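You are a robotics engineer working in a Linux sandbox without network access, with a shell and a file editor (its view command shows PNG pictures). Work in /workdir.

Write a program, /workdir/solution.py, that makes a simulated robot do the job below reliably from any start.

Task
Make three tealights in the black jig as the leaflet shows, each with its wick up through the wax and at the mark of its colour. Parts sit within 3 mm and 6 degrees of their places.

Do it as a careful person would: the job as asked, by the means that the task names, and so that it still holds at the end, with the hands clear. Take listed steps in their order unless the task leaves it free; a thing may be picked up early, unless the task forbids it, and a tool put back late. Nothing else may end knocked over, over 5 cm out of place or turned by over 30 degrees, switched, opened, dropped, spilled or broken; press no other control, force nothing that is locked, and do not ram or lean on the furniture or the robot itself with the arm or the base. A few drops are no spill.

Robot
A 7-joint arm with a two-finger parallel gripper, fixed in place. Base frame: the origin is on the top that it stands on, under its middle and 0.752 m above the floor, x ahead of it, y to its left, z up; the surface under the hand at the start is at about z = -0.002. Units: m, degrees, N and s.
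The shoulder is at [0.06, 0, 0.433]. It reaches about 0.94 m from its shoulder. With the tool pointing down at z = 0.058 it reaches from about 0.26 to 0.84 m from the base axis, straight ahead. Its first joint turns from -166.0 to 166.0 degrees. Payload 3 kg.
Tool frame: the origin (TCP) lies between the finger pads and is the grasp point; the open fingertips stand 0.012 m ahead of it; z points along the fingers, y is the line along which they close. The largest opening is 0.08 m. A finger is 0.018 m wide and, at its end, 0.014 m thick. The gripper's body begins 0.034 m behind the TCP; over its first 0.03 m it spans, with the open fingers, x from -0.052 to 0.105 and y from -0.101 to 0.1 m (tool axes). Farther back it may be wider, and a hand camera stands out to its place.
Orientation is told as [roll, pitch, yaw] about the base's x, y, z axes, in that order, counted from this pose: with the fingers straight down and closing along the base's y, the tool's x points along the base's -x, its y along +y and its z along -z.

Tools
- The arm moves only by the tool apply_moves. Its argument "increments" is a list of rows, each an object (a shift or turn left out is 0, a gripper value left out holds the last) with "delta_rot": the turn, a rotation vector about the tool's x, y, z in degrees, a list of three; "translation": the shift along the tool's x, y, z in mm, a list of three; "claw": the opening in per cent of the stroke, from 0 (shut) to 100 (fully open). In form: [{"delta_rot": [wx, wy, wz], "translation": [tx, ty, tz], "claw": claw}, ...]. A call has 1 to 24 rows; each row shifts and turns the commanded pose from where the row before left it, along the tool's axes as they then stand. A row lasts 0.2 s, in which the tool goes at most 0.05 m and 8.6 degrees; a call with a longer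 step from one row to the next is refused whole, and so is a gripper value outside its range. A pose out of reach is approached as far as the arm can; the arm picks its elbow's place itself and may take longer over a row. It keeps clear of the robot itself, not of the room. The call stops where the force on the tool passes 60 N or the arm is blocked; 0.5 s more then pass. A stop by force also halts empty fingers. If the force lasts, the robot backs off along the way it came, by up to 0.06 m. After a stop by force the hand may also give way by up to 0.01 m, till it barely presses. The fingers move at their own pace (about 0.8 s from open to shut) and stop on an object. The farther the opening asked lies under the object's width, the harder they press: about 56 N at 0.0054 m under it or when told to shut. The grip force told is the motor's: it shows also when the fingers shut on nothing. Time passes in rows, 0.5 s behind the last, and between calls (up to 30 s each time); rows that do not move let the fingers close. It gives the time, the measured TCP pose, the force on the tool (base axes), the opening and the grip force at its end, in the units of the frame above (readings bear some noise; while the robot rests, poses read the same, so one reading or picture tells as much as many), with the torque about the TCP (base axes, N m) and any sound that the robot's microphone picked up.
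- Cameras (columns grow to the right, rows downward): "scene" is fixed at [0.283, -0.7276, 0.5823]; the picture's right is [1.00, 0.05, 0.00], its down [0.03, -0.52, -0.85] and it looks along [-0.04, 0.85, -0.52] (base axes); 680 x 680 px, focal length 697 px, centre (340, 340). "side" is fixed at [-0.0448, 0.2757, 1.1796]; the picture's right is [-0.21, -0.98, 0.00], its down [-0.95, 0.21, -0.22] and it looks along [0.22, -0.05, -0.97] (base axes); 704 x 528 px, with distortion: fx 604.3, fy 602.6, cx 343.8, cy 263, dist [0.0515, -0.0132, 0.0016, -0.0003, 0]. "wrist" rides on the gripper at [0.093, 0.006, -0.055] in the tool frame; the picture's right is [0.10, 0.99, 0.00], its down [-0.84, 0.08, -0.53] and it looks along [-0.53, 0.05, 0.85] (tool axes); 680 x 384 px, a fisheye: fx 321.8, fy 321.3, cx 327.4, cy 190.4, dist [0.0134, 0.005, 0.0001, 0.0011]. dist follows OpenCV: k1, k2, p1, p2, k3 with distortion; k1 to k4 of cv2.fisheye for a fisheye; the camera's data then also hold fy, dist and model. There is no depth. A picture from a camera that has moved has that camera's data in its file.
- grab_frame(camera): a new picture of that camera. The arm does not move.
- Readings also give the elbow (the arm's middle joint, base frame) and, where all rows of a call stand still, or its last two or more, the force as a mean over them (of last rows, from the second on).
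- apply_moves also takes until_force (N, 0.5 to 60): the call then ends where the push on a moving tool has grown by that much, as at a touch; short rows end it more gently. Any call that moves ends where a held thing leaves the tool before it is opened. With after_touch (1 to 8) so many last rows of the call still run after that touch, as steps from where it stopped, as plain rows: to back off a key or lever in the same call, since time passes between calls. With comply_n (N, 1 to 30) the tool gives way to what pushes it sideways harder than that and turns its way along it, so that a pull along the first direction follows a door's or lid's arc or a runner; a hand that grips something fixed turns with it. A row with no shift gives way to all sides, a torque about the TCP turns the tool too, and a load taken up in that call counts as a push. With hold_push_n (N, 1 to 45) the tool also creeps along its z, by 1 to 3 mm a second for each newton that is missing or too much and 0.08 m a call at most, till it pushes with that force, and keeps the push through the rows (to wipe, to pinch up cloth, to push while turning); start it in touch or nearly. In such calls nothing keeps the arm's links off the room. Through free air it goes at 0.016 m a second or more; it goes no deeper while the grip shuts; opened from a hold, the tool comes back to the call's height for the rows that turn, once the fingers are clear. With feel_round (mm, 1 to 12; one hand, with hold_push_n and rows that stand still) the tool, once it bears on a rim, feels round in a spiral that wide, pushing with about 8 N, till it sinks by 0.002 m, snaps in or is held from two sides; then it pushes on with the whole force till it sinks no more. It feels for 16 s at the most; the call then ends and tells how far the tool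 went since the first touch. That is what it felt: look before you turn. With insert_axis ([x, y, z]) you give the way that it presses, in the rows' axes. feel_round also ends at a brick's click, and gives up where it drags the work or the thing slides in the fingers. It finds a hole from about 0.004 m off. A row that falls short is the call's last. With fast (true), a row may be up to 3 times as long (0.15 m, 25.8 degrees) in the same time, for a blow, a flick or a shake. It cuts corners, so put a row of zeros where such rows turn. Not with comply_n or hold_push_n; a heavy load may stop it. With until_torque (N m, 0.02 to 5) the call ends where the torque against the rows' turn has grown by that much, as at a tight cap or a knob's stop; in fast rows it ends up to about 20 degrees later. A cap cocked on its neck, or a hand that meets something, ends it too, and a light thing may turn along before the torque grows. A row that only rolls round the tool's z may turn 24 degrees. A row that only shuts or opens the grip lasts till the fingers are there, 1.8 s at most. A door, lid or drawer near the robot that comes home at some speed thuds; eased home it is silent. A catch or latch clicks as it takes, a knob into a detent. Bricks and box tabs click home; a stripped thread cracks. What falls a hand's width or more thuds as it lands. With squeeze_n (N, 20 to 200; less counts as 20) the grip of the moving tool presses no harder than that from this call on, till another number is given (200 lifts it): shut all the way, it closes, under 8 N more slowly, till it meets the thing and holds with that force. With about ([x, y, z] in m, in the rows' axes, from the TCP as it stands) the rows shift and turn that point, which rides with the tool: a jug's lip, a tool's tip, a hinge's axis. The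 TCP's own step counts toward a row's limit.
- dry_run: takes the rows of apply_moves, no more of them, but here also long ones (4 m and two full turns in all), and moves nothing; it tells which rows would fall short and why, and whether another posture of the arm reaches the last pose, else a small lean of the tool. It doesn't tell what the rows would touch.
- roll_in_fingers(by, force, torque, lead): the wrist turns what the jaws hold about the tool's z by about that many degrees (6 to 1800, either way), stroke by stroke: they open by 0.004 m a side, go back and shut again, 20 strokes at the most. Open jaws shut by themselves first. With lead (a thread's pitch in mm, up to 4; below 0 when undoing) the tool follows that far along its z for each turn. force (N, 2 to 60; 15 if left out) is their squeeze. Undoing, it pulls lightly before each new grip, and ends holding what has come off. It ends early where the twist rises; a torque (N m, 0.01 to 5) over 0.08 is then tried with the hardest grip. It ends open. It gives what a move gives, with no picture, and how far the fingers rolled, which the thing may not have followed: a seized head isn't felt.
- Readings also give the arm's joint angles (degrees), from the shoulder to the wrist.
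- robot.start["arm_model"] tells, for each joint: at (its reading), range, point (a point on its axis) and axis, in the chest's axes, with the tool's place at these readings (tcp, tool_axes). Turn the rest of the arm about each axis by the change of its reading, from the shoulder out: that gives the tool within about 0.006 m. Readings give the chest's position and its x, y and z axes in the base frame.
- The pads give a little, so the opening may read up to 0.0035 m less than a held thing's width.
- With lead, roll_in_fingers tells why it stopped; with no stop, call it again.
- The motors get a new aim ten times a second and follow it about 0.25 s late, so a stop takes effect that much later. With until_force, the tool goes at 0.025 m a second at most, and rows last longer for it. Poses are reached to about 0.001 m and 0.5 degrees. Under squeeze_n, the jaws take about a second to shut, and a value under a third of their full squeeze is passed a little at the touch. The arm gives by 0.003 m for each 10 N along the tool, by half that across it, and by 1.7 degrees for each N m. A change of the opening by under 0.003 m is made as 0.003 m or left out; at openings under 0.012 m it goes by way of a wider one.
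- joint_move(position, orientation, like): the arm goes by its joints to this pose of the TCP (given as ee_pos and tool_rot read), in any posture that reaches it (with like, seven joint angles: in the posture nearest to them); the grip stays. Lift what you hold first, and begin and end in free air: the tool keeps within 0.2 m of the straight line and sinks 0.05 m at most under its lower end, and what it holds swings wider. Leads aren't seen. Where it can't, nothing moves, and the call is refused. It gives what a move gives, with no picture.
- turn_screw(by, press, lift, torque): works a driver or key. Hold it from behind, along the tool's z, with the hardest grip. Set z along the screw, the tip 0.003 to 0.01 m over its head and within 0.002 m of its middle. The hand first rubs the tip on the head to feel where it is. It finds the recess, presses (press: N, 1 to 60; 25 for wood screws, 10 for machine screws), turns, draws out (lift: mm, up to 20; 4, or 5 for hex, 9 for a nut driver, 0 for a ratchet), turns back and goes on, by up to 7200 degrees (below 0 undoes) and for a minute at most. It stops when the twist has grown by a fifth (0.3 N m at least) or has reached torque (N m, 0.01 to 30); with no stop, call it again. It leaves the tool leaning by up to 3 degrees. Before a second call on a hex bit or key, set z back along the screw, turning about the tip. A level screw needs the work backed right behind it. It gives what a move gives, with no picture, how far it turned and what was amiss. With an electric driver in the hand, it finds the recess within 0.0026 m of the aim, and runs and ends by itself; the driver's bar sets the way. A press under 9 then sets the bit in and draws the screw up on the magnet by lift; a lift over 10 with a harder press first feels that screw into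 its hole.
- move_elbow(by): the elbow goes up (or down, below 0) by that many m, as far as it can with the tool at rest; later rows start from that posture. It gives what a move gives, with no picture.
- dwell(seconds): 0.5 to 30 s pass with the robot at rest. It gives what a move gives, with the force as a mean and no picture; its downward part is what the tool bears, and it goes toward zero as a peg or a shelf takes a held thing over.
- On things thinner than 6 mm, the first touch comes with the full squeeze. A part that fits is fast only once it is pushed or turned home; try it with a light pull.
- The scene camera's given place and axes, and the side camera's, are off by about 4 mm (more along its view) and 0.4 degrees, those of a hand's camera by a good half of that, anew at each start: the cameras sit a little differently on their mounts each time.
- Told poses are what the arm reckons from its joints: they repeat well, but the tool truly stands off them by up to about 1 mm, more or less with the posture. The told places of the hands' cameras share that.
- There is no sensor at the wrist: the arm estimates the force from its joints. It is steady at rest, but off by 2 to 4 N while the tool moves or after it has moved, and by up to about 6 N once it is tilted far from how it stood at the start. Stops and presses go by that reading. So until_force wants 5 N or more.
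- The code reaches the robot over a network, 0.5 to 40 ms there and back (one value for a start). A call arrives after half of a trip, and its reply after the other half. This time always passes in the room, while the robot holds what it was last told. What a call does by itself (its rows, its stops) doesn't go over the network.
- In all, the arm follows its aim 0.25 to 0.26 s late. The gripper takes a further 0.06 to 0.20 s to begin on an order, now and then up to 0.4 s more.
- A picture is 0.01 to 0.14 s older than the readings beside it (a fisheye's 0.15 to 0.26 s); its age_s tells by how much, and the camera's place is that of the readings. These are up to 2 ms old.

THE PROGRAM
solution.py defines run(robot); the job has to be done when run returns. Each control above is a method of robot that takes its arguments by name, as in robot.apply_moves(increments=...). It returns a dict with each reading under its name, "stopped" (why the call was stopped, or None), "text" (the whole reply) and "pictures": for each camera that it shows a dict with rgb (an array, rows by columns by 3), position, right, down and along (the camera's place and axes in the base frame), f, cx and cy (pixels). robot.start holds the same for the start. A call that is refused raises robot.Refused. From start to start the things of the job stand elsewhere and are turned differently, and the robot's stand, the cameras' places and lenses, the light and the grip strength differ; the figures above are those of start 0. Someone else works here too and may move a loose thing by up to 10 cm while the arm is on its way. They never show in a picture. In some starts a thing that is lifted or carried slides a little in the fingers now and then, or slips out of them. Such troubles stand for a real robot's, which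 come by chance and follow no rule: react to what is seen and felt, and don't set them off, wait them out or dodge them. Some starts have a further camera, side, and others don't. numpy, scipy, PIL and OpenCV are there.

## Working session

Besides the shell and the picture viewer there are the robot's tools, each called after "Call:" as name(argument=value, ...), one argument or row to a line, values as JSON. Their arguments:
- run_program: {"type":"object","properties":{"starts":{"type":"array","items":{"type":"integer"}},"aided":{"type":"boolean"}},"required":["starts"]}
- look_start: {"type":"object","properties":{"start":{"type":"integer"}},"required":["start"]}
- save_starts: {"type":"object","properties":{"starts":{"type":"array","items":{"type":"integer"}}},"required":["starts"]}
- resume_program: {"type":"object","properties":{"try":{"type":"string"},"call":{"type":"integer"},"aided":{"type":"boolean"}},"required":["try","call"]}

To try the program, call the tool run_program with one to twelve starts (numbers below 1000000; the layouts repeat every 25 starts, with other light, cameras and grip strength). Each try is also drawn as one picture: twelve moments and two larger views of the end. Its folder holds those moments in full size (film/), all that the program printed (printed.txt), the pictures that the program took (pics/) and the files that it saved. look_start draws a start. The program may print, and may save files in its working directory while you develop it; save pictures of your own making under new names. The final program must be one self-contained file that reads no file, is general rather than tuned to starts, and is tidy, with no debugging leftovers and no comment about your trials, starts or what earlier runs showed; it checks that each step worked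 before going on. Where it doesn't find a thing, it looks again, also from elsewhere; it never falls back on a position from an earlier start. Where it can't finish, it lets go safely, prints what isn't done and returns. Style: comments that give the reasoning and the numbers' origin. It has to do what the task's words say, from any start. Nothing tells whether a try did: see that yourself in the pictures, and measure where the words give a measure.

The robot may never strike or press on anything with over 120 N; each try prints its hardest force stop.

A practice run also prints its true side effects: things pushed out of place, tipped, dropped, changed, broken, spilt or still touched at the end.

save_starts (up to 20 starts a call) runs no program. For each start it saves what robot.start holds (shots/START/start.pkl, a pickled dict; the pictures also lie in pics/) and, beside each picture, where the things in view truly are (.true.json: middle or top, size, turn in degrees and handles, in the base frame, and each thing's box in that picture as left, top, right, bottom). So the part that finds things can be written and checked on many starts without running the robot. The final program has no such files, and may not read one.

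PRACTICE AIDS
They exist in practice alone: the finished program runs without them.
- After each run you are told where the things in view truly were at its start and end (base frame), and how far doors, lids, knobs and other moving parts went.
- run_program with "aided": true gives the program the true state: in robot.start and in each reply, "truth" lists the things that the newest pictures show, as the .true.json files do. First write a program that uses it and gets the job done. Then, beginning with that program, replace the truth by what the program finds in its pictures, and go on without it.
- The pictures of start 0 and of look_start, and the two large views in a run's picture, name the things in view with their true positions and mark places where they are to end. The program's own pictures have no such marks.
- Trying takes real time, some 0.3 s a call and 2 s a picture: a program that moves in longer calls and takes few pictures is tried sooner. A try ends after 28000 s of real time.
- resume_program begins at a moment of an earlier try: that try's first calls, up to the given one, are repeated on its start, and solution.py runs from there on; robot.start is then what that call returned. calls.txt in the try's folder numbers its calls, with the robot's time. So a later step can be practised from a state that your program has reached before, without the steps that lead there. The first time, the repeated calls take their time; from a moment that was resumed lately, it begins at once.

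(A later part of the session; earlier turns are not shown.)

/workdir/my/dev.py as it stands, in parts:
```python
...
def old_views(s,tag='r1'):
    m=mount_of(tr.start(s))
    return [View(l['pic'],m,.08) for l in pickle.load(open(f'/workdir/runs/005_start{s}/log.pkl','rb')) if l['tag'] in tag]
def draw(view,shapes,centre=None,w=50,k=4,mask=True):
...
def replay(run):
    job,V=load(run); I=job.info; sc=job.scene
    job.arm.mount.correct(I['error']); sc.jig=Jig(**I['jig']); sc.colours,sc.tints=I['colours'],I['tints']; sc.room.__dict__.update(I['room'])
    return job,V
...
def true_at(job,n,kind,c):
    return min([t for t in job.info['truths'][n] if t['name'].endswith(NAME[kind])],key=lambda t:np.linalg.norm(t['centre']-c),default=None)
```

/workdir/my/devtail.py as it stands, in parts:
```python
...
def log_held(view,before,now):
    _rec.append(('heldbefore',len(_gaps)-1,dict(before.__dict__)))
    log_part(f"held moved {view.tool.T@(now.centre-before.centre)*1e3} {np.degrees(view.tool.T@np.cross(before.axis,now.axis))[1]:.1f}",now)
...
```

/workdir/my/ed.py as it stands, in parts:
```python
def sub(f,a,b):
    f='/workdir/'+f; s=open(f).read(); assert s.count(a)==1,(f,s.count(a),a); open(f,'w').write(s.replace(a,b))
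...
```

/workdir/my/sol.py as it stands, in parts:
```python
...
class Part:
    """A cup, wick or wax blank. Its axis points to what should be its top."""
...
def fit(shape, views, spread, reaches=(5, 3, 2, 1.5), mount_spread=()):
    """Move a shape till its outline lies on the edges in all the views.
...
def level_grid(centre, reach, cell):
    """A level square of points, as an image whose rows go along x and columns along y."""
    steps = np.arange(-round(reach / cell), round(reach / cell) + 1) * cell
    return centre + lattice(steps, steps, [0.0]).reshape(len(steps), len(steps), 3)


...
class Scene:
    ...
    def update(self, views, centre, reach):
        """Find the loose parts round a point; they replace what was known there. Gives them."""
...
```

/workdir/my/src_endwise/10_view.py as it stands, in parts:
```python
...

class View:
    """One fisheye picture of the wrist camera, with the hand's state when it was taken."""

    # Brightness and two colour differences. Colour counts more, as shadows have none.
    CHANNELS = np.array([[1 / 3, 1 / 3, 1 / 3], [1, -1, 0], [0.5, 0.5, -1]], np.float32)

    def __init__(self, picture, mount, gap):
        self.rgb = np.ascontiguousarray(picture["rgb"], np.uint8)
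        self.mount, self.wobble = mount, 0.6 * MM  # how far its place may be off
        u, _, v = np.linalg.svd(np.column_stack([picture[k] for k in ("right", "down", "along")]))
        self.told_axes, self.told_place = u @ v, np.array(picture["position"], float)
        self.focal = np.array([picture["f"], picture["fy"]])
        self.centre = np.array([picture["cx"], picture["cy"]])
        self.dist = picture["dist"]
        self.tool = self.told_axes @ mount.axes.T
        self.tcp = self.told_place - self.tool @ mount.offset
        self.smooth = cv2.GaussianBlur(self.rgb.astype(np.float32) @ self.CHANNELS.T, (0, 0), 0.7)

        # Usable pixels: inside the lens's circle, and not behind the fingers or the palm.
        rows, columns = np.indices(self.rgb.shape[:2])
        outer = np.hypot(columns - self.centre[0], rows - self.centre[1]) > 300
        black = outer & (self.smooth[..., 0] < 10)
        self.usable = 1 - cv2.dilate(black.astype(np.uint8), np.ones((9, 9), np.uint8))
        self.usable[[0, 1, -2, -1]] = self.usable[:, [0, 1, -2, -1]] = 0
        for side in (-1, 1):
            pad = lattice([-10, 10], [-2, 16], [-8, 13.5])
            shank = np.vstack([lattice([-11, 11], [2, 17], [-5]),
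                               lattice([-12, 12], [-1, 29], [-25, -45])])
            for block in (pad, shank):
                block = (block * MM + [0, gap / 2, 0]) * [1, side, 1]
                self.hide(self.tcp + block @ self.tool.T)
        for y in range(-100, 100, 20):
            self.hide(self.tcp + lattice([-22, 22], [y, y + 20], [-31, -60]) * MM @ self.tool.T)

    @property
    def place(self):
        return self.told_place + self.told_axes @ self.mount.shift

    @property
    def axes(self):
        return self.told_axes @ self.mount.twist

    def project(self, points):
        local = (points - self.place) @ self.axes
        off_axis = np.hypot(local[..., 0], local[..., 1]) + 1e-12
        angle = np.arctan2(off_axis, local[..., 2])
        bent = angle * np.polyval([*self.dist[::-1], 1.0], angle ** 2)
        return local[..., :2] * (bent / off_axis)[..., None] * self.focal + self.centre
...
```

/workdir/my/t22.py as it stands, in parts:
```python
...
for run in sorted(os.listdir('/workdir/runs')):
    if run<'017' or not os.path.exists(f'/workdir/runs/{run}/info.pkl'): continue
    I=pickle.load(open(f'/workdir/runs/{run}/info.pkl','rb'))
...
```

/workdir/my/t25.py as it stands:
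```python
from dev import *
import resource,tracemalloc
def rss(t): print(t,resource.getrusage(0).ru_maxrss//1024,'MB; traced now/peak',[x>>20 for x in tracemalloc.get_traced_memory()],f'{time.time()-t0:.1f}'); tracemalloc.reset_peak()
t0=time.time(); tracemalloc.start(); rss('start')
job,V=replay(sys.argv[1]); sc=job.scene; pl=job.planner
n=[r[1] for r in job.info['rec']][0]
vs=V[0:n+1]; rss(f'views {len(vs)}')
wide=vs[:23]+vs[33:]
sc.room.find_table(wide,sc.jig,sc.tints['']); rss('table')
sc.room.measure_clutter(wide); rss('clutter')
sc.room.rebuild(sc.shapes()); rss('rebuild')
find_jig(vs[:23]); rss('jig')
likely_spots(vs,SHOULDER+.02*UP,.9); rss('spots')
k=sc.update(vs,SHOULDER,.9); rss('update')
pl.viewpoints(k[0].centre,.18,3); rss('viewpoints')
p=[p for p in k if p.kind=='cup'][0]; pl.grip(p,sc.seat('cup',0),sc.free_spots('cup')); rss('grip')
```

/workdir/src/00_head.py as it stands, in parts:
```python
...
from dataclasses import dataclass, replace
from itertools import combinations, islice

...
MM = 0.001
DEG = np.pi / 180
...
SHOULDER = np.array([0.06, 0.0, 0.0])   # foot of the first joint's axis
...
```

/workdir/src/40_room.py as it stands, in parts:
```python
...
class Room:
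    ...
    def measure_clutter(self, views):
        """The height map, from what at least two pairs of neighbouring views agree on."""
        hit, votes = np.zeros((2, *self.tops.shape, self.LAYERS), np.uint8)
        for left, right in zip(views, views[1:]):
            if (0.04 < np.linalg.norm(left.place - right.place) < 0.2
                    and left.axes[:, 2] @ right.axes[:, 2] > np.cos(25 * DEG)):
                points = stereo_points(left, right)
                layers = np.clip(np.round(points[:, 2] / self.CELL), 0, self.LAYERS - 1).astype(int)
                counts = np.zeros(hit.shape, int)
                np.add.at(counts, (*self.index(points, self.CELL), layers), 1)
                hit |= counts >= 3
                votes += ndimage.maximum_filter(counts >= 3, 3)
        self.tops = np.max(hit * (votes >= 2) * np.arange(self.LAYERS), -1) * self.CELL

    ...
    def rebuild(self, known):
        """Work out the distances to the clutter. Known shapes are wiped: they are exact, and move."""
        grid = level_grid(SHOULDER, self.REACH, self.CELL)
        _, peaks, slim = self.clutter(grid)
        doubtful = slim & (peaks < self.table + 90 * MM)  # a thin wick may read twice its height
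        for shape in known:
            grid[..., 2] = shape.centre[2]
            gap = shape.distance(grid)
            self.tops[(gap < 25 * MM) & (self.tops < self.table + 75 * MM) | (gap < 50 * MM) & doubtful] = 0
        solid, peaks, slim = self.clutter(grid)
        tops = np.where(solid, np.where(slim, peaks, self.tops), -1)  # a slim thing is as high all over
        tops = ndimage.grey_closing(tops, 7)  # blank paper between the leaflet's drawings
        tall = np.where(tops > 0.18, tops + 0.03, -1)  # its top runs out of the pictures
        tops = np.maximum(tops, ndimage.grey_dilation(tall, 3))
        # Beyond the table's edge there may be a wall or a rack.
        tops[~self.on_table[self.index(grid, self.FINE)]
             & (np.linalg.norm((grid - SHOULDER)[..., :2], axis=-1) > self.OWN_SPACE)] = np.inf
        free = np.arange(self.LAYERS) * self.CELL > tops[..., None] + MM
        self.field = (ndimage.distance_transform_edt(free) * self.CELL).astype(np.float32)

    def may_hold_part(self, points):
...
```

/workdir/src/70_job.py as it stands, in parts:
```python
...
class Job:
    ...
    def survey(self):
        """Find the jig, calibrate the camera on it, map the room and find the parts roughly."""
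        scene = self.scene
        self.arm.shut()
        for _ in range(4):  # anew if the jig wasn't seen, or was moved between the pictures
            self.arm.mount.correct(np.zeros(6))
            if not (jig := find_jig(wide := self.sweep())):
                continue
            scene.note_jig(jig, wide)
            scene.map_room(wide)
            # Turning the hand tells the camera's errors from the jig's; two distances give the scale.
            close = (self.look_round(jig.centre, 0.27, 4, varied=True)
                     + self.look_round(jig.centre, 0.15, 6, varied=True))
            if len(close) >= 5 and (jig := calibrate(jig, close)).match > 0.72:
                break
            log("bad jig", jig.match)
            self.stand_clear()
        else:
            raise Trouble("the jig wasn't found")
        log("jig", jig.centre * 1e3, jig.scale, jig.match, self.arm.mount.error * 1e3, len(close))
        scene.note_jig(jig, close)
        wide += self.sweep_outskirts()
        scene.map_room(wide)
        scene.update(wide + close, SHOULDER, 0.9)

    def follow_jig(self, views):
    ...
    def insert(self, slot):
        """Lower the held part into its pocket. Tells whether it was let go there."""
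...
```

View /workdir/my/a.png

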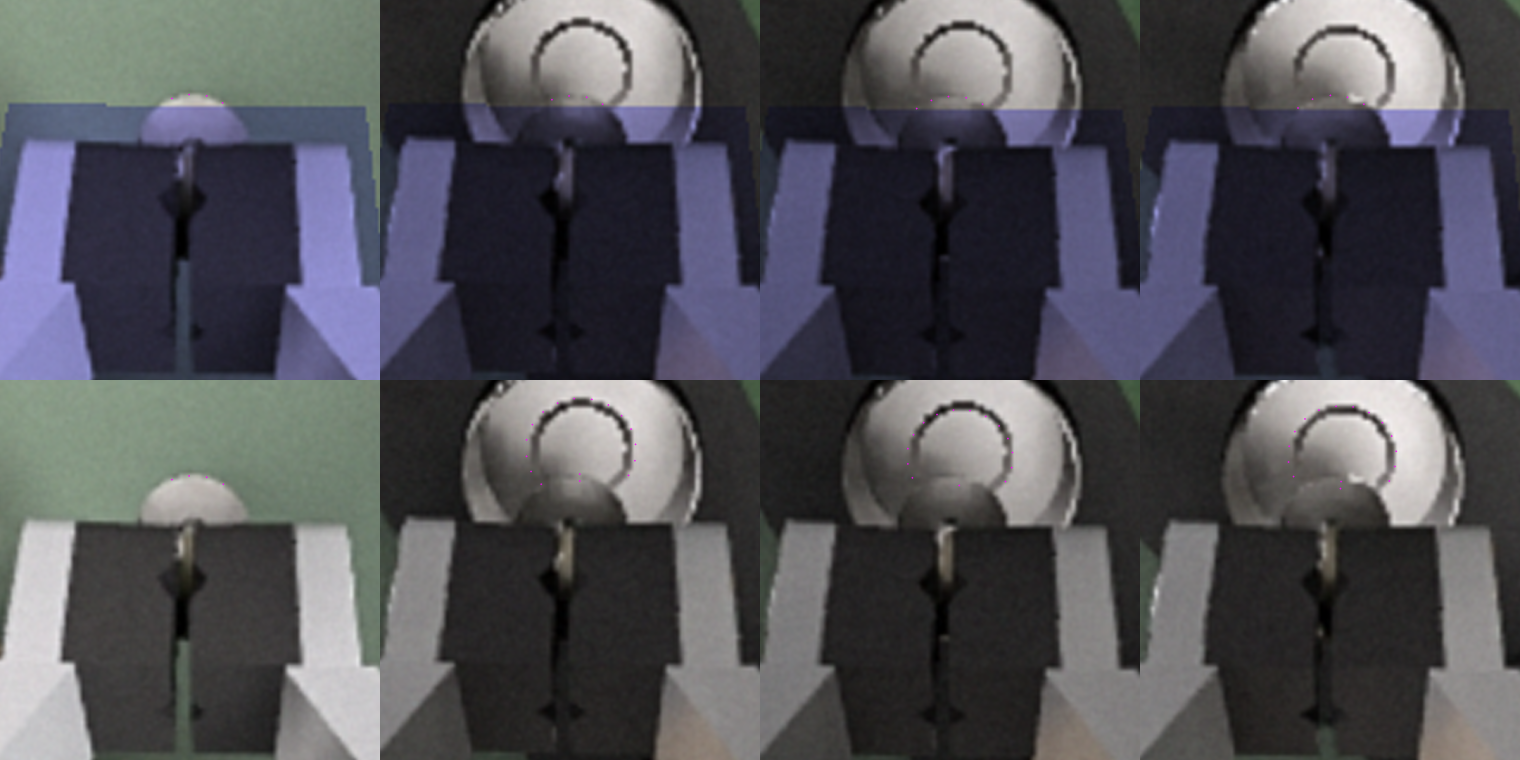

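```bash
cd /workdir && python3 - <<'E'
import sys; sys.path.insert(0,'my')
from ed import *
sub('src/00_head.py','from itertools import','from functools import lru_cache\nfrom itertools import')
sub('src/10_view.py','''class View:
    """One fisheye picture of the wrist camera, with the hand's state when it was taken."""

    # Brightness and two colour differences. Colour counts more, as shadows have none.
    CHANNELS = np.array([[1 / 3, 1 / 3, 1 / 3], [1, -1, 0], [0.5, 0.5, -1]], np.float32)

    def __init__(self, picture, mount, gap):
        self.rgb = np.ascontiguousarray(picture["rgb"], np.uint8)
''','''@lru_cache(maxsize=10)  # as many as one fit uses; all of a survey's would fill the memory
def channels(data, shape):
    """A picture's brightness and two colour differences. Colour counts more, as shadows have none."""
    mix = np.array([[1 / 3, 1 / 3, 1 / 3], [1, -1, 0], [0.5, 0.5, -1]], np.float32)
    return cv2.GaussianBlur(np.frombuffer(data, np.uint8).reshape(shape) @ mix.T, (0, 0), 0.7)


class View:
    """One fisheye picture of the wrist camera, with the hand's state when it was taken."""

    def __init__(self, picture, mount, gap):
        self.data = np.asarray(picture["rgb"], np.uint8).tobytes()
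        self.rgb = np.frombuffer(self.data, np.uint8).reshape(np.shape(picture["rgb"]))
''')
sub('src/10_view.py','''        self.smooth = cv2.GaussianBlur(self.rgb.astype(np.float32) @ self.CHANNELS.T, (0, 0), 0.7)
''','')
sub('src/10_view.py','''    @property
    def place(self):''','''    @property
    def smooth(self):
        return channels(self.data, self.rgb.shape)

    @property
    def place(self):''')
sub('src/40_room.py','''        free = np.arange(self.LAYERS) * self.CELL > tops[..., None] + MM
        self.field = (ndimage.distance_transform_edt(free) * self.CELL).astype(np.float32)
''','''        # Layer by layer: the nearest clutter is as high as a point is, or lower.
        heights = np.arange(self.LAYERS, dtype=np.float32)
        squares = np.full((*tops.shape, self.LAYERS), 1e4, np.float32)
        for k, height in enumerate(heights):
            level = cv2.distanceTransform(np.uint8(height * self.CELL > tops + MM), cv2.DIST_L2, 0)
            above = squares[..., k:]
            np.minimum(above, np.minimum(level, 100)[..., None] ** 2 + (heights[k:] - height) ** 2, out=above)
        self.field = np.sqrt(squares) * self.CELL
''')
sub('src/40_room.py','counts = np.zeros(hit.shape, int)','counts = np.zeros(hit.shape, np.uint16)')
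sub('src/40_room.py','np.arange(self.LAYERS), -1) * self.CELL','np.arange(self.LAYERS, dtype=np.uint8), -1) * self.CELL')
sub('src/70_job.py','''        scene.update(wide + close, SHOULDER, 0.9)
''','''        for tile in level_grid(SHOULDER, 0.6, 0.6).reshape(-1, 3):  # all at once takes too much memory
            scene.update(wide + close, tile, 0.32)
''')
E
cd my; sed -i 's/^likely_spots.*//; s/^k=sc.update.*/[sc.update(vs,t,.32) for t in level_grid(SHOULDER,.6,.6).reshape(-1,3)]; k=sc.sure_parts(); print([(p.kind,round(sc.belief(p)*1e3)) for p in k]); rss("update")/' t25.py; python3 t25.py 023_start111
cat > t26.py <<'E'
from dev import *
for run in sorted(os.listdir('/workdir/runs')):
    if run<'013' or not os.path.exists(f'/workdir/runs/{run}/info.pkl'): continue
    job,V=replay(run); R=job.info['rec']
    for (t,n,d),(_,_,e) in zip(R,R[1:]):
        if t=='heldbefore' and d['kind']=='wick':
            p,q=Part(**d),Part(**e)
            if np.linalg.norm(p.foot-q.foot)>.002:
                v=V[n]; s=fit(p,[v],block_diag(np.eye(3)*MM,1.5*DEG*np.cross(v.tool[:,1],p.axis))); T=true_at(job,n,'wick',p.centre)
                print(run,n,f'lean {np.degrees(np.arctan2(p.axis@v.tool[:,0],-p.axis@v.tool[:,2])):.0f} steady m{s.match:.2f} e{s.evidence*1e3:.0f} d{np.linalg.norm(s.foot-p.foot)*1e3:.1f} new m{q.match:.2f} e{q.evidence*1e3:.0f} d{np.linalg.norm(q.foot-p.foot)*1e3:.1f}',T and [round(np.linalg.norm(x.centre-T['centre'])*1e3) for x in (p,q)])
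E
python3 t26.py
```

```text
start 91 MB; traced now/peak [0, 0] 0.0
views 41 185 MB; traced now/peak [72, 83] 0.6
table 260 MB; traced now/peak [74, 151] 2.2
clutter 260 MB; traced now/peak [74, 143] 6.6
rebuild 260 MB; traced now/peak [85, 111] 6.7
jig 260 MB; traced now/peak [86, 138] 8.5
[('cup', 80), ('wax', 109), ('wick', 89), ('wick', 60), ('cup', 58), ('wick', 52), ('wax', 130), ('wax', 112), ('cup', 102)]
update 260 MB; traced now/peak [86, 126] 140.9
viewpoints 260 MB; traced now/peak [86, 91] 141.1
grip 260 MB; traced now/peak [86, 87] 145.7
013_start1 88 lean 8 steady m0.20 e16 d0.2 new m0.56 e18 d2.6 [1, 2]
013_start13 77 lean 0 steady m0.64 e30 d0.7 new m0.76 e30 d2.5 [1, 1]
013_start20 79 lean 7 steady m0.40 e25 d0.1 new m0.68 e21 d2.2 [1, 2]
013_start6 89 lean 8 steady m0.06 e15 d0.1 new m0.49 e14 d7.8 [1, 7]
013_start6 98 lean 8 steady m0.09 e13 d0.0 new m0.50 e15 d10.6 [2, 8]
013_start6 107 lean 8 steady m0.26 e16 d0.1 new m0.48 e13 d10.8 [2, 8]
018_start19 145 lean 30 steady m0.54 e7 d0.2 new m0.64 e9 d2.6 [1, 4]
018_start8 147 lean 80 steady m0.53 e3 d0.4 new m0.68 e5 d7.2 [1, 4]
018_start8 155 lean 80 steady m0.48 e3 d0.7 new m0.67 e5 d6.5 [2, 3]
019_start14 116 lean -38 steady m0.65 e17 d0.5 new m0.74 e23 d3.9 [1, 3]
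019_start5 93 lean 75 steady m0.53 e3 d0.4 new m0.50 e5 d13.0 [1, 8]
020_start23 84 lean -89 steady m0.04 e3 d0.1 new m0.85 e28 d2.7 [5, 5]
020_start23 100 lean 80 steady m0.53 e3 d0.9 new m0.64 e4 d5.4 [2, 5]
020_start5 189 lean -45 steady m0.40 e5 d0.9 new m0.66 e13 d2.4 [1, 1]
020_start5 228 lean 54 steady m0.21 e1 d0.4 new m0.76 e24 d3.2 [2, 1]
020_start8 143 lean -5 steady m0.26 e4 d0.8 new m0.89 e34 d3.0 [3, 1]
020_start8 180 lean -47 steady m0.58 e11 d2.2 new m0.69 e17 d5.7 [4, 1]
022_start106 88 lean 7 steady m0.55 e16 d0.3 new m0.67 e25 d4.0 [1, 3]
023_start116 102 lean 38 steady m0.30 e1 d0.4 new m0.52 e11 d10.8 None
023_start116 111 lean 37 steady m0.44 e3 d0.3 new m0.56 e12 d12.1 None
023_start116 120 lean 38 steady m0.20 e-0 d0.0 new m0.58 e13 d11.1 None
023_start116 129 lean 37 steady m0.44 e3 d0.3 new m0.54 e12 d10.6 None
023_start116 138 lean 37 steady m0.64 e6 d0.1 new m0.65 e18 d11.6 None
023_start116 147 lean 38 steady m0.60 e6 d0.2 new m0.65 e17 d11.3 None
023_start116 156 lean 37 steady m0.32 e1 d0.1 new m0.00 e14 d10.3 None
023_start116 165 lean 37 steady m0.22 e0 d0.2 new m0.65 e18 d10.6 None
023_start116 174 lean 37 steady m0.67 e7 d0.2 new m0.62 e15 d10.8 None
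023_start116 183 lean 37 steady m0.54 e4 d0.1 new m0.60 e13 d10.3 None
```

```bash
cd /workdir && cat build.sh && wc -l src/*.py && cat src/00_head.py src/10_view.py src/20_shapes.py
```

```text
cd /workdir; cat src/*.py > solution.py; [ "$1" = final ] || cat my/devtail.py >> solution.py; python3 -m py_compile solution.py
   98 src/00_head.py
  156 src/10_view.py
  261 src/20_shapes.py
  244 src/30_find.py
  146 src/40_room.py
  161 src/45_scene.py
  119 src/50_arm.py
  303 src/60_plan.py
  372 src/70_job.py
 1860 total
"""Make three tealights in the black jig: all cups, then all wicks, then the wax.

Everything is found with the wrist camera. A sweep round the base gives the jig,
a map of the room and the rough places of the parts. Outlines of the known shapes
are fitted to the edges in several pictures, which also calibrates the camera on
its bracket. Each part is measured again just before it is gripped, once more in
the fingers over its pocket, and a last time after it has been let go.

Lengths are in metres and angles in radians, unless a name or comment says otherwise.
"""
from collections import Counter
from copy import copy
from dataclasses import dataclass, replace
from functools import lru_cache
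from itertools import combinations, islice

import cv2
import numpy as np
from scipy import ndimage
from scipy.linalg import block_diag
from scipy.optimize import least_squares
from scipy.spatial.transform import Rotation

MM = 0.001
DEG = np.pi / 180
UP = np.array([0.0, 0.0, 1.0])
TOOL_DOWN = np.diag([-1.0, 1.0, -1.0])  # the tool's axes at roll = pitch = yaw = 0
SHOULDER = np.array([0.06, 0.0, 0.0])   # foot of the first joint's axis
STROKE = 80 * MM
FINGERTIP = 12 * MM                     # ahead of the TCP

# The robot's own stand, measured in rectified pictures: a raised plate and a pole on it.
PLATE = np.array([[-0.2, -0.135, 0.068], [0.15, 0.217, 0.102]])
POLE, POLE_RADIUS, COLUMN_RADIUS = np.array([-0.165, 0.17]), 0.045, 0.07

# The kit at its nominal size, measured in rectified close-ups. All of it is larger
# or smaller by one common factor, which the fit of the jig gives.
JIG_SIZE = np.array([220, 90, 25]) * MM
PITCH = 70 * MM                         # from pocket to pocket, and mark to mark
POCKET_Y, POCKET_RADIUS, POCKET_DEPTH = 8 * MM, 21.4 * MM, 10 * MM
MARK_Y, MARK_SIZE, MARK_RISE = -31 * MM, np.array([32.2, 16.2]) * MM, 0.4 * MM
COLOURS = ("green", "yellow", "red")    # from the least red to the reddest
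KINDS = ("cup", "wick", "wax")          # in the leaflet's order
RADIUS = {"cup": 19.5 * MM, "wick": 7.5 * MM, "wax": 18 * MM}   # wick: of its tab
HEIGHT = {"cup": 24 * MM, "wick": 40 * MM, "wax": 21 * MM}
CUP_WALL, CUP_FLOOR, CUP_FILLET = 0.5 * MM, 1 * MM, 0.65 * MM
CUP_RING, CUP_RING_HEIGHT = 8.6 * MM, 1.5 * MM  # on the cup's floor; it centres the tab
ROD_RADIUS, TAB_HEIGHT = 1.3 * MM, 1 * MM
WAX_CHAMFER, WAX_HOLE, WAX_FUNNEL = 0.8 * MM, 2.1 * MM, 6.1 * MM  # the funnel is underneath
BOARD_HEIGHT = 10.5 * MM                # both boards; they don't scale with the kit


class Trouble(Exception):
    """A step did not work; the message says which."""


def unit(v):
    return v / (np.linalg.norm(v, axis=-1, keepdims=True) + 1e-12)


def turn(vector):
    """Rotation matrices of rotation vectors."""
    return Rotation.from_rotvec(vector).as_matrix()


def heading(angle):
    """Level unit vectors."""
    return np.stack([np.cos(angle), np.sin(angle), np.zeros_like(angle)], -1)


def frame_on(axis):
    """Axes with z along the given one and y level."""
    side = np.cross(UP, axis)
    side = unit(side) if np.linalg.norm(side) > 1e-6 else np.array([0.0, 1.0, 0.0])
    return np.column_stack([np.cross(side, axis), side, axis])


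def lattice(*axes):
    """All combinations of the given values, one per row."""
    return np.stack(np.meshgrid(*axes, indexing="ij"), -1).reshape(-1, len(axes))


def tool_axes(yaw, lean, roll=0.0):
    """Tool axes from upright. A positive lean raises the camera's side of the hand."""
    angles = np.stack(np.broadcast_arrays(yaw, lean, roll), -1)
    return Rotation.from_euler("ZYX", angles).as_matrix() @ TOOL_DOWN


def alike(axes, other, angle):
    """Which of some sets of axes are turned by less than this angle from another."""
    return np.sum(axes * other, (-2, -1)) > 1 + 2 * np.cos(angle)


def bearing(point):
    """Direction of a point as seen from the first joint."""
    return np.arctan2(point[..., 1] - SHOULDER[1], point[..., 0] - SHOULDER[0])


# ---------------------------------------------------------------------------------
# Pictures
# ---------------------------------------------------------------------------------

def sample(image, pixels, how=cv2.INTER_LINEAR):
    """Values of an image at a 2-d array of (column, row) positions."""
    return cv2.remap(image, pixels.astype(np.float32), None, how,
                     borderMode=cv2.BORDER_REPLICATE)


def chroma(rgb):
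    """Red against green and yellow against blue, as log ratios, which shade leaves alone."""
    r, g, b = np.moveaxis(np.log(np.asarray(rgb, np.float32) + 8), -1, 0)
    return np.stack([r - g, (r + g) / 2 - b], -1)


class Mount:
    """The wrist camera's place on the hand: as told, and the correction found for it."""

    def __init__(self, picture, tcp, axes):
        self.offset = axes.T @ (picture["position"] - tcp)
        self.axes = axes.T @ np.column_stack([picture[k] for k in ("right", "down", "along")])
        self.correct(np.zeros(6))

    def correct(self, error):
        self.error, self.shift, self.twist = error, error[:3], turn(error[3:])


@lru_cache(maxsize=10)  # as many as one fit uses; all of a survey's would fill the memory
def channels(data, shape):
    """A picture's brightness and two colour differences. Colour counts more, as shadows have none."""
    mix = np.array([[1 / 3, 1 / 3, 1 / 3], [1, -1, 0], [0.5, 0.5, -1]], np.float32)
    return cv2.GaussianBlur(np.frombuffer(data, np.uint8).reshape(shape) @ mix.T, (0, 0), 0.7)


class View:
    """One fisheye picture of the wrist camera, with the hand's state when it was taken."""

    def __init__(self, picture, mount, gap):
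        self.data = np.asarray(picture["rgb"], np.uint8).tobytes()
        self.rgb = np.frombuffer(self.data, np.uint8).reshape(np.shape(picture["rgb"]))
        self.mount, self.wobble = mount, 0.6 * MM  # how far its place may be off
        u, _, v = np.linalg.svd(np.column_stack([picture[k] for k in ("right", "down", "along")]))
        self.told_axes, self.told_place = u @ v, np.array(picture["position"], float)
        self.focal = np.array([picture["f"], picture["fy"]])
        self.centre = np.array([picture["cx"], picture["cy"]])
        self.dist = picture["dist"]
        self.tool = self.told_axes @ mount.axes.T
        self.tcp = self.told_place - self.tool @ mount.offset

        # Usable pixels: inside the lens's circle, and not behind the fingers or the palm.
        rows, columns = np.indices(self.rgb.shape[:2])
        outer = np.hypot(columns - self.centre[0], rows - self.centre[1]) > 300
        black = outer & (self.smooth[..., 0] < 10)
        self.usable = 1 - cv2.dilate(black.astype(np.uint8), np.ones((9, 9), np.uint8))
        self.usable[[0, 1, -2, -1]] = self.usable[:, [0, 1, -2, -1]] = 0
        for side in (-1, 1):
            pad = lattice([-10, 10], [-2, 16], [-8, 13.5])
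            shank = np.vstack([lattice([-11, 11], [2, 17], [-5]),
                               lattice([-12, 12], [-1, 29], [-25, -45])])
            for block in (pad, shank):
                block = (block * MM + [0, gap / 2, 0]) * [1, side, 1]
                self.hide(self.tcp + block @ self.tool.T)
        for y in range(-100, 100, 20):
            self.hide(self.tcp + lattice([-22, 22], [y, y + 20], [-31, -60]) * MM @ self.tool.T)

    @property
    def smooth(self):
        return channels(self.data, self.rgb.shape)

    @property
    def place(self):
        return self.told_place + self.told_axes @ self.mount.shift

    @property
    def axes(self):
        return self.told_axes @ self.mount.twist

    def project(self, points):
        local = (points - self.place) @ self.axes
        off_axis = np.hypot(local[..., 0], local[..., 1]) + 1e-12
        angle = np.arctan2(off_axis, local[..., 2])
        bent = angle * np.polyval([*self.dist[::-1], 1.0], angle ** 2)
        return local[..., :2] * (bent / off_axis)[..., None] * self.focal + self.centre

    def hide(self, points):
        """Leave out the pixels that the convex hull of these points covers."""
        hull = cv2.convexHull(np.round(self.project(points)).astype(np.int32))
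        cv2.fillConvexPoly(self.usable, hull, 0)

    def without(self, parts):
        """This view, less what these parts hide."""
        view = copy(self)
        view.usable = self.usable.copy()
        for part in parts:
            view.hide(part.hull(1.5 * MM))
        return view

    def shows(self, points, pixels=None):
        """Which points fall on usable pixels and aren't hidden by the robot's plate."""
        pixels = self.project(points) if pixels is None else pixels
        column, row = np.moveaxis(np.round(pixels).astype(int), -1, 0)
        rows, columns = self.usable.shape
        shown = self.usable[np.clip(row, 0, rows - 1), np.clip(column, 0, columns - 1)] > 0
        sight = self.place - points
        for height in PLATE[:, 2]:
            if self.place[2] > height:
                crossing = points + sight * ((height - points[..., 2]) / sight[..., 2])[..., None]
                inside = (crossing > PLATE[0] - 3 * MM) & (crossing < PLATE[1] + 3 * MM)
                shown &= ~(inside[..., 0] & inside[..., 1])
        return shown

    def colours(self, points):
        """The colours at those of the points that the picture shows."""
        return sample(self.rgb, self.project(points)[None])[0][self.shows(points)]

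    def trace(self, outline):
        """An outline's pixels, normals, half widths and weights in this picture."""
        pixels = self.project(outline[:, :3])
        along = (self.project(outline[:, :3] + 0.01 * outline[:, 3:6]) - pixels) / 0.01
        normals = unit(along[:, ::-1] * [1, -1])
        halves = outline[:, 6] * self.focal[0] / np.linalg.norm(outline[:, :3] - self.place, axis=1)
        weights = outline[:, 7] * np.linalg.norm(along, axis=1) * self.shows(outline[:, :3], pixels)
        return pixels, normals, halves, weights

    def edges_near(self, pixels, normals, halves, reach):
        """How far along each normal the best edge lies, and how clear it is (0 to 1).

        A point with a half width looks for a line instead: two opposite edges, which
        blur keeps at least 1.2 pixels from its middle.
        """
        steps = np.arange(-reach - 0.5, reach + 0.75, 0.5)
        spots = pixels[:, None] + steps[:, None] * normals[:, None]
        across, along = normals[:, None], normals[:, None, ::-1] * [1, -1]
        flank = np.where(halves > 0, (halves ** 3 + 1.2 ** 3) ** (1 / 3), 0)[:, None, None] * across

        def slope(at, way):
            return sum(sample(self.smooth, at + side + way / 2, cv2.INTER_CUBIC)
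                       - sample(self.smooth, at + side - way / 2, cv2.INTER_CUBIC)
                       for side in (-0.7 * along, 0.7 * along)) / 2

        power = np.sum(slope(spots - flank, across) * slope(spots + flank, across), -1)
        power *= np.where(halves > 0, -1, 1)[:, None]
        power -= 3 * np.sum(slope(spots + flank, along) ** 2, -1)  # none at 30 degrees askew
        strength = np.sqrt(np.maximum(power, 0))
        before, here, after = strength[:, :-2], strength[:, 1:-1], strength[:, 2:]
        # Grain and wood figure make slopes of up to about 1.5 levels + 2 % per pixel.
        noise = 1.5 + 0.02 * sample(self.smooth, pixels[:, None])[..., 0]
        clarity = here ** 2 / (here ** 2 + noise ** 2) * ((here >= before) & (here > after))
        merit = clarity * here ** 0.5 * np.exp(-0.5 * (steps[1:-1] / reach) ** 2)
        best = np.arange(len(pixels)), merit.argmax(1)
        bend = np.maximum(2 * here[best] - before[best] - after[best], 1e-6)
        fraction = np.clip(0.25 * (after[best] - before[best]) / bend, -0.25, 0.25)
        return steps[1:-1][best[1]] + fraction, clarity[best]


# ---------------------------------------------------------------------------------
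# Shapes, and fitting their outlines to pictures
# ---------------------------------------------------------------------------------
# An outline has one row for each short piece of edge: its middle (3), its run (3),
# half its width if it is a thin line, and a weight that is 0 where it is hidden.

def pieces(points, runs, weight=1.0, half=0.0):
    outline = np.empty((len(points), 8))
    outline[:, :3], outline[:, 3:6], outline[:, 6], outline[:, 7] = points, runs, half, weight
    return outline


def line(start, end, count, weight=1.0, half=0.0):
    run = (end - start) / count
    return pieces(start + np.arange(0.5, count)[:, None] * run, run, weight, half)


def circle(centre, axes, radius, count, weight=1.0, half=0.0):
    angles = np.arange(0.5, count) * 2 * np.pi / count
    runs = heading(angles + np.pi / 2) @ axes.T * 2 * np.pi * radius / count
    return pieces(centre + radius * heading(angles) @ axes.T, runs, weight, half)


def seen_through(outline, eye, axis, centre, radius):
    """The outline without what lies behind a round opening and doesn't show through it."""
    depth, sight = (centre - outline[:, :3]) @ axis, eye - outline[:, :3]
    crossing = outline[:, :3] + sight * (depth / np.maximum(sight @ axis, 1e-6))[:, None]
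    outline[:, 7] *= (depth < 0) | (np.linalg.norm(crossing - centre, axis=1) < radius)
    return outline


@dataclass(eq=False)
class Part:
    """A cup, wick or wax blank. Its axis points to what should be its top."""
    kind: str
    centre: np.ndarray
    axis: np.ndarray
    scale: float
    colour: str = ""
    mouth: tuple = ()  # centre and radius of the level opening that it sits in, if any
    match: float = 0.0
    evidence: float = 0.0

    @property
    def radius(self):
        return RADIUS[self.kind] * self.scale

    @property
    def height(self):
        return HEIGHT[self.kind] * self.scale

    @property
    def top(self):
        return self.centre + self.axis * self.height / 2

    @property
    def foot(self):
        return self.centre - self.axis * self.height / 2

    @property
    def tilt(self):
        return np.arccos(np.clip(self.axis[2], -1, 1))

    @property
    def standing(self):
        """Upright, or propped up so that it can be taken by its top."""
        return bool(self.tilt < 50 * DEG)

    @property
    def width(self):
        """What the fingers close on."""
        return 2 * (ROD_RADIUS * self.scale if self.kind == "wick" else self.radius)

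    def suits(self, seat):
        return (self.kind, self.colour) == (seat.kind, seat.colour)

    def varied(self, change):
        """Shifted by the first three numbers, its axis nudged by the other three."""
        return replace(self, centre=self.centre + change[:3], axis=unit(self.axis + change[3:]))

    def carried(self, axes, shift):
        """Turned by these axes about the origin, then shifted."""
        return replace(self, centre=axes @ self.centre + shift, axis=axes @ self.axis, mouth=())

    def hull(self, margin=0.0):
        ring = heading(np.arange(16) * np.pi / 8) @ frame_on(self.axis).T
        return np.vstack([self.foot - margin * self.axis + (self.radius + margin) * ring,
                          self.top + margin * self.axis + (self.width / 2 + margin) * ring])

    def distance(self, points):
        """From points to the part's surface."""
        height = (points - self.foot) @ self.axis
        out = np.sqrt(np.maximum(np.sum((points - self.foot) ** 2, -1) - height ** 2, 0))

        def to_cylinder(radius, length):
            return np.hypot(np.maximum(out - radius, 0), height - np.clip(height, 0, length))

        return np.minimum(to_cylinder(self.width / 2, self.height),
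                          to_cylinder(self.radius, TAB_HEIGHT))

    def outline(self, eye):
        outline = self.free_outline(eye)
        return seen_through(outline, eye, UP, *self.mouth) if self.mouth else outline

    def free_outline(self, eye):
        toward = eye - self.centre
        rise = toward @ self.axis
        out = np.linalg.norm(toward - rise * self.axis)
        front = unit(toward - rise * self.axis)
        axes = np.column_stack([front, np.cross(self.axis, front), self.axis])
        if self.kind == "wick":
            rod = ROD_RADIUS * self.scale
            return np.vstack([  # in a cup the tab doesn't show: it is steel on steel
                circle(self.foot + TAB_HEIGHT / 2 * self.axis, axes, self.radius, 20, not self.mouth),
                line(self.foot + 0.2 * self.height * self.axis, self.top, 14, 2.0, rod),
                line(self.top - rod * axes[:, 1], self.top + rod * axes[:, 1], 1)])

        # A cup's outside mirrors what is round it, so its sides and its foot count for less.
        outside = 0.6 if self.kind == "cup" else 1.0
        graze = np.arccos(min(1.0, self.radius / max(out, 1e-9)))
        right, left = self.radius * heading(np.array([graze, -graze])) @ axes.T
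        outline = [line(self.foot + right, self.top + right, 5, outside * (graze > 0)),
                   line(self.top + left, self.foot + left, 5, outside * (graze > 0))]
        for sign, end in ((1, self.top), (-1, self.foot)):
            facing = sign * rise > self.height / 2
            edge = circle(end, axes, self.radius, 36)
            spokes = (edge[:, :3] - end) / self.radius
            near = spokes @ front > np.cos(graze)
            if self.kind == "cup":
                edge[:, 7] = 1.0 if facing else outside / 2 * near
                edge[:, :3] += -CUP_WALL / 2 * spokes if sign > 0 else CUP_FILLET * self.axis
            else:
                # Wax shows its silhouette only, made by one or the other edge of the chamfer.
                edge[:, 7] = near != facing
                flat = np.abs(unit(np.cross(edge[:, 3:6], eye - edge[:, :3])) @ self.axis) > 0.707
                edge[:, :3] -= WAX_CHAMFER * np.where(flat[:, None], spokes, sign * self.axis)
                hole = (WAX_HOLE if sign > 0 else WAX_FUNNEL) * self.scale
                outline.append(circle(end, axes, hole, 10, 1.5 * facing))
            outline.append(edge)
        if self.kind == "cup":
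            ring = circle(self.foot + 1.5 * CUP_FLOOR * self.axis, axes, CUP_RING * self.scale, 20, 1, 0.4 * MM)
            outline.append(seen_through(ring, eye, self.axis, self.top, self.radius - 2 * MM))
        return np.vstack(outline)


@dataclass(eq=False)
class Jig:
    """The jig, placed by the middle of its top face. Its pockets are numbered along its x."""
    centre: np.ndarray
    yaw: float
    scale: float
    match: float = 0.0
    evidence: float = 0.0

    @property
    def axes(self):
        return turn(self.yaw * UP)

    @property
    def marks(self):
        return np.array([self.point(x, MARK_Y) for x in (-PITCH, 0, PITCH)])

    def point(self, x, y):
        return self.centre + self.scale * self.axes @ [x, y, 0]

    def pocket(self, slot):
        return self.point((slot - 1) * PITCH, POCKET_Y)

    def varied(self, change):
        return Jig(self.centre + change[:3], self.yaw + change[3], self.scale + change[4])

    def distance(self, points):
        half = JIG_SIZE * self.scale / 2
        local = (points - self.centre) @ self.axes + half[2] * UP
        return np.linalg.norm(np.maximum(np.abs(local) - half, 0), axis=-1)

    def outline(self, _eye):
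        outline = JIG_OUTLINE.copy()
        outline[:, :3] = self.centre + self.scale * outline[:, :3] @ self.axes.T
        outline[:, 3:6] = self.scale * outline[:, 3:6] @ self.axes.T
        return outline


def rectangle(centre, size, weight):
    corners = [centre + np.array([a * size[0] / 2, b * size[1] / 2, 0])
               for a, b in ((1, 1), (-1, 1), (-1, -1), (1, -1), (1, 1))]
    return np.vstack([line(a, b, int(np.sqrt(np.linalg.norm(b - a) / MM) * 1.3), weight)
                      for a, b in zip(corners, corners[1:])])


# The bright marks are the surest edges; the others are black on black in places.
JIG_OUTLINE = np.vstack(
    [rectangle([0, 0, 0], JIG_SIZE, 0.3)]
    + [rectangle([x, MARK_Y, MARK_RISE], MARK_SIZE, 1.0) for x in (-PITCH, 0, PITCH)]
    + [circle([x, POCKET_Y, 0], np.eye(3), POCKET_RADIUS, 24, 0.2) for x in (-PITCH, 0, PITCH)])


def fit(shape, views, spread, reaches=(5, 3, 2, 1.5), mount_spread=()):
    """Move a shape till its outline lies on the edges in all the views.

    spread is how far each of its numbers may be off (0 holds it), or a matrix of such
    changes; reaches are the pixels searched in each round. With mount_spread, the
    camera's correction is fitted along with it. The result's match is the share of its
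    outline that was found, and its evidence the length found beyond chance.
    """
    mount, count = views[0].mount, np.shape(spread)[-1]
    error = mount.error
    basis = spread if np.ndim(spread) == 2 else np.diag([*spread, *mount_spread])
    basis = basis[basis.any(1)]
    # The arm stands a little off its told pose, so each of several views may shift by itself.
    wobble = np.repeat([views[0].wobble, 0.2 * DEG], 3) * (len(views) > 1)

    def realise(x):
        change = x @ basis
        if len(mount_spread):
            mount.correct(error + change[count:])
        return shape.varied(change[:count])

    def shifted(outline, by):
        shift = by[:3] + (outline[:, :3] - shape.centre) @ np.cross(by[3:], np.eye(3))
        return np.hstack([outline[:, :3] + shift, outline[:, 3:]])

    def measure(k, view, reach):
        """In one view: the offsets to the edges, their slopes by x, and how much each counts."""
        (swell, *own), common = len(basis) + 7 * k + np.arange(7), x[:len(basis)]
        outline = shifted(realise(common).outline(view.place), x[own] * wobble)
        pixels, normals, halves, weights = view.trace(outline)
        offsets, clarity = view.edges_near(pixels, normals, halves, reach)
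        nudged = [view.project(shifted(outline, by)[:, :3]) for by in 1e-3 * np.diag(wobble)]
        for nudge in 1e-3 * np.eye(len(basis)):
            outline = shifted(realise(common + nudge).outline(view.place), x[own] * wobble)
            nudged.append(view.project(outline[:, :3]))
        slopes = np.zeros((len(pixels), len(x)))
        slopes[:, [*own, *range(len(basis))]] = np.sum((nudged - pixels) * normals, -1).T / 1e-3
        # Glare and blur make a thing look larger or smaller by about half a pixel.
        slopes[:, swell] = 0.5 * (halves == 0)
        offsets -= slopes[:, swell] * x[swell]
        pixel_size = np.linalg.norm(outline[:, :3] - view.place, axis=1) / view.focal[0]
        return offsets, slopes, weights, clarity, halves > 0, pixel_size

    x = np.zeros(len(basis) + 7 * len(views))
    for reach in reaches:
        offsets, slopes, weights, clarity, thin, pixel_size = (
            np.concatenate(m) for m in zip(*(measure(k, view, reach) for k, view in enumerate(views))))
        step = np.zeros(len(x))
        for tolerance in reach * np.array([1.0, 0.5, 0.35, 0.25, 0.25]):
            # Edges of other things fade out as outliers; 2 pixels of edge count as one reading.
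            trust = weights * clarity / 2 / (1 + ((offsets - slopes @ step) / tolerance) ** 2) ** 2
            step = np.linalg.solve((slopes.T * trust) @ slopes + np.eye(len(x)),
                                   (slopes.T * trust) @ offsets - x)
        x = x + step
    found = weights * clarity * np.exp(-0.5 * ((offsets - slopes @ step) / 0.6) ** 2)
    # Lines and edges have to show both: a board's edge looks like a rod without its tab,
    # and a cup upside down like one without its ring.
    match = min(factor * found[group].sum() / (weights[group].sum() + 5)
                for group, factor in ((thin, 1.5), (~thin, 1.5), (slice(None), 1.0))
                if weights[group].sum() >= 0.15 * weights.sum())
    evidence = (found - weights / 4) @ pixel_size / len(views)  # a quarter finds an edge by chance
    return replace(realise(x[:len(basis)]), match=match, evidence=evidence)
```

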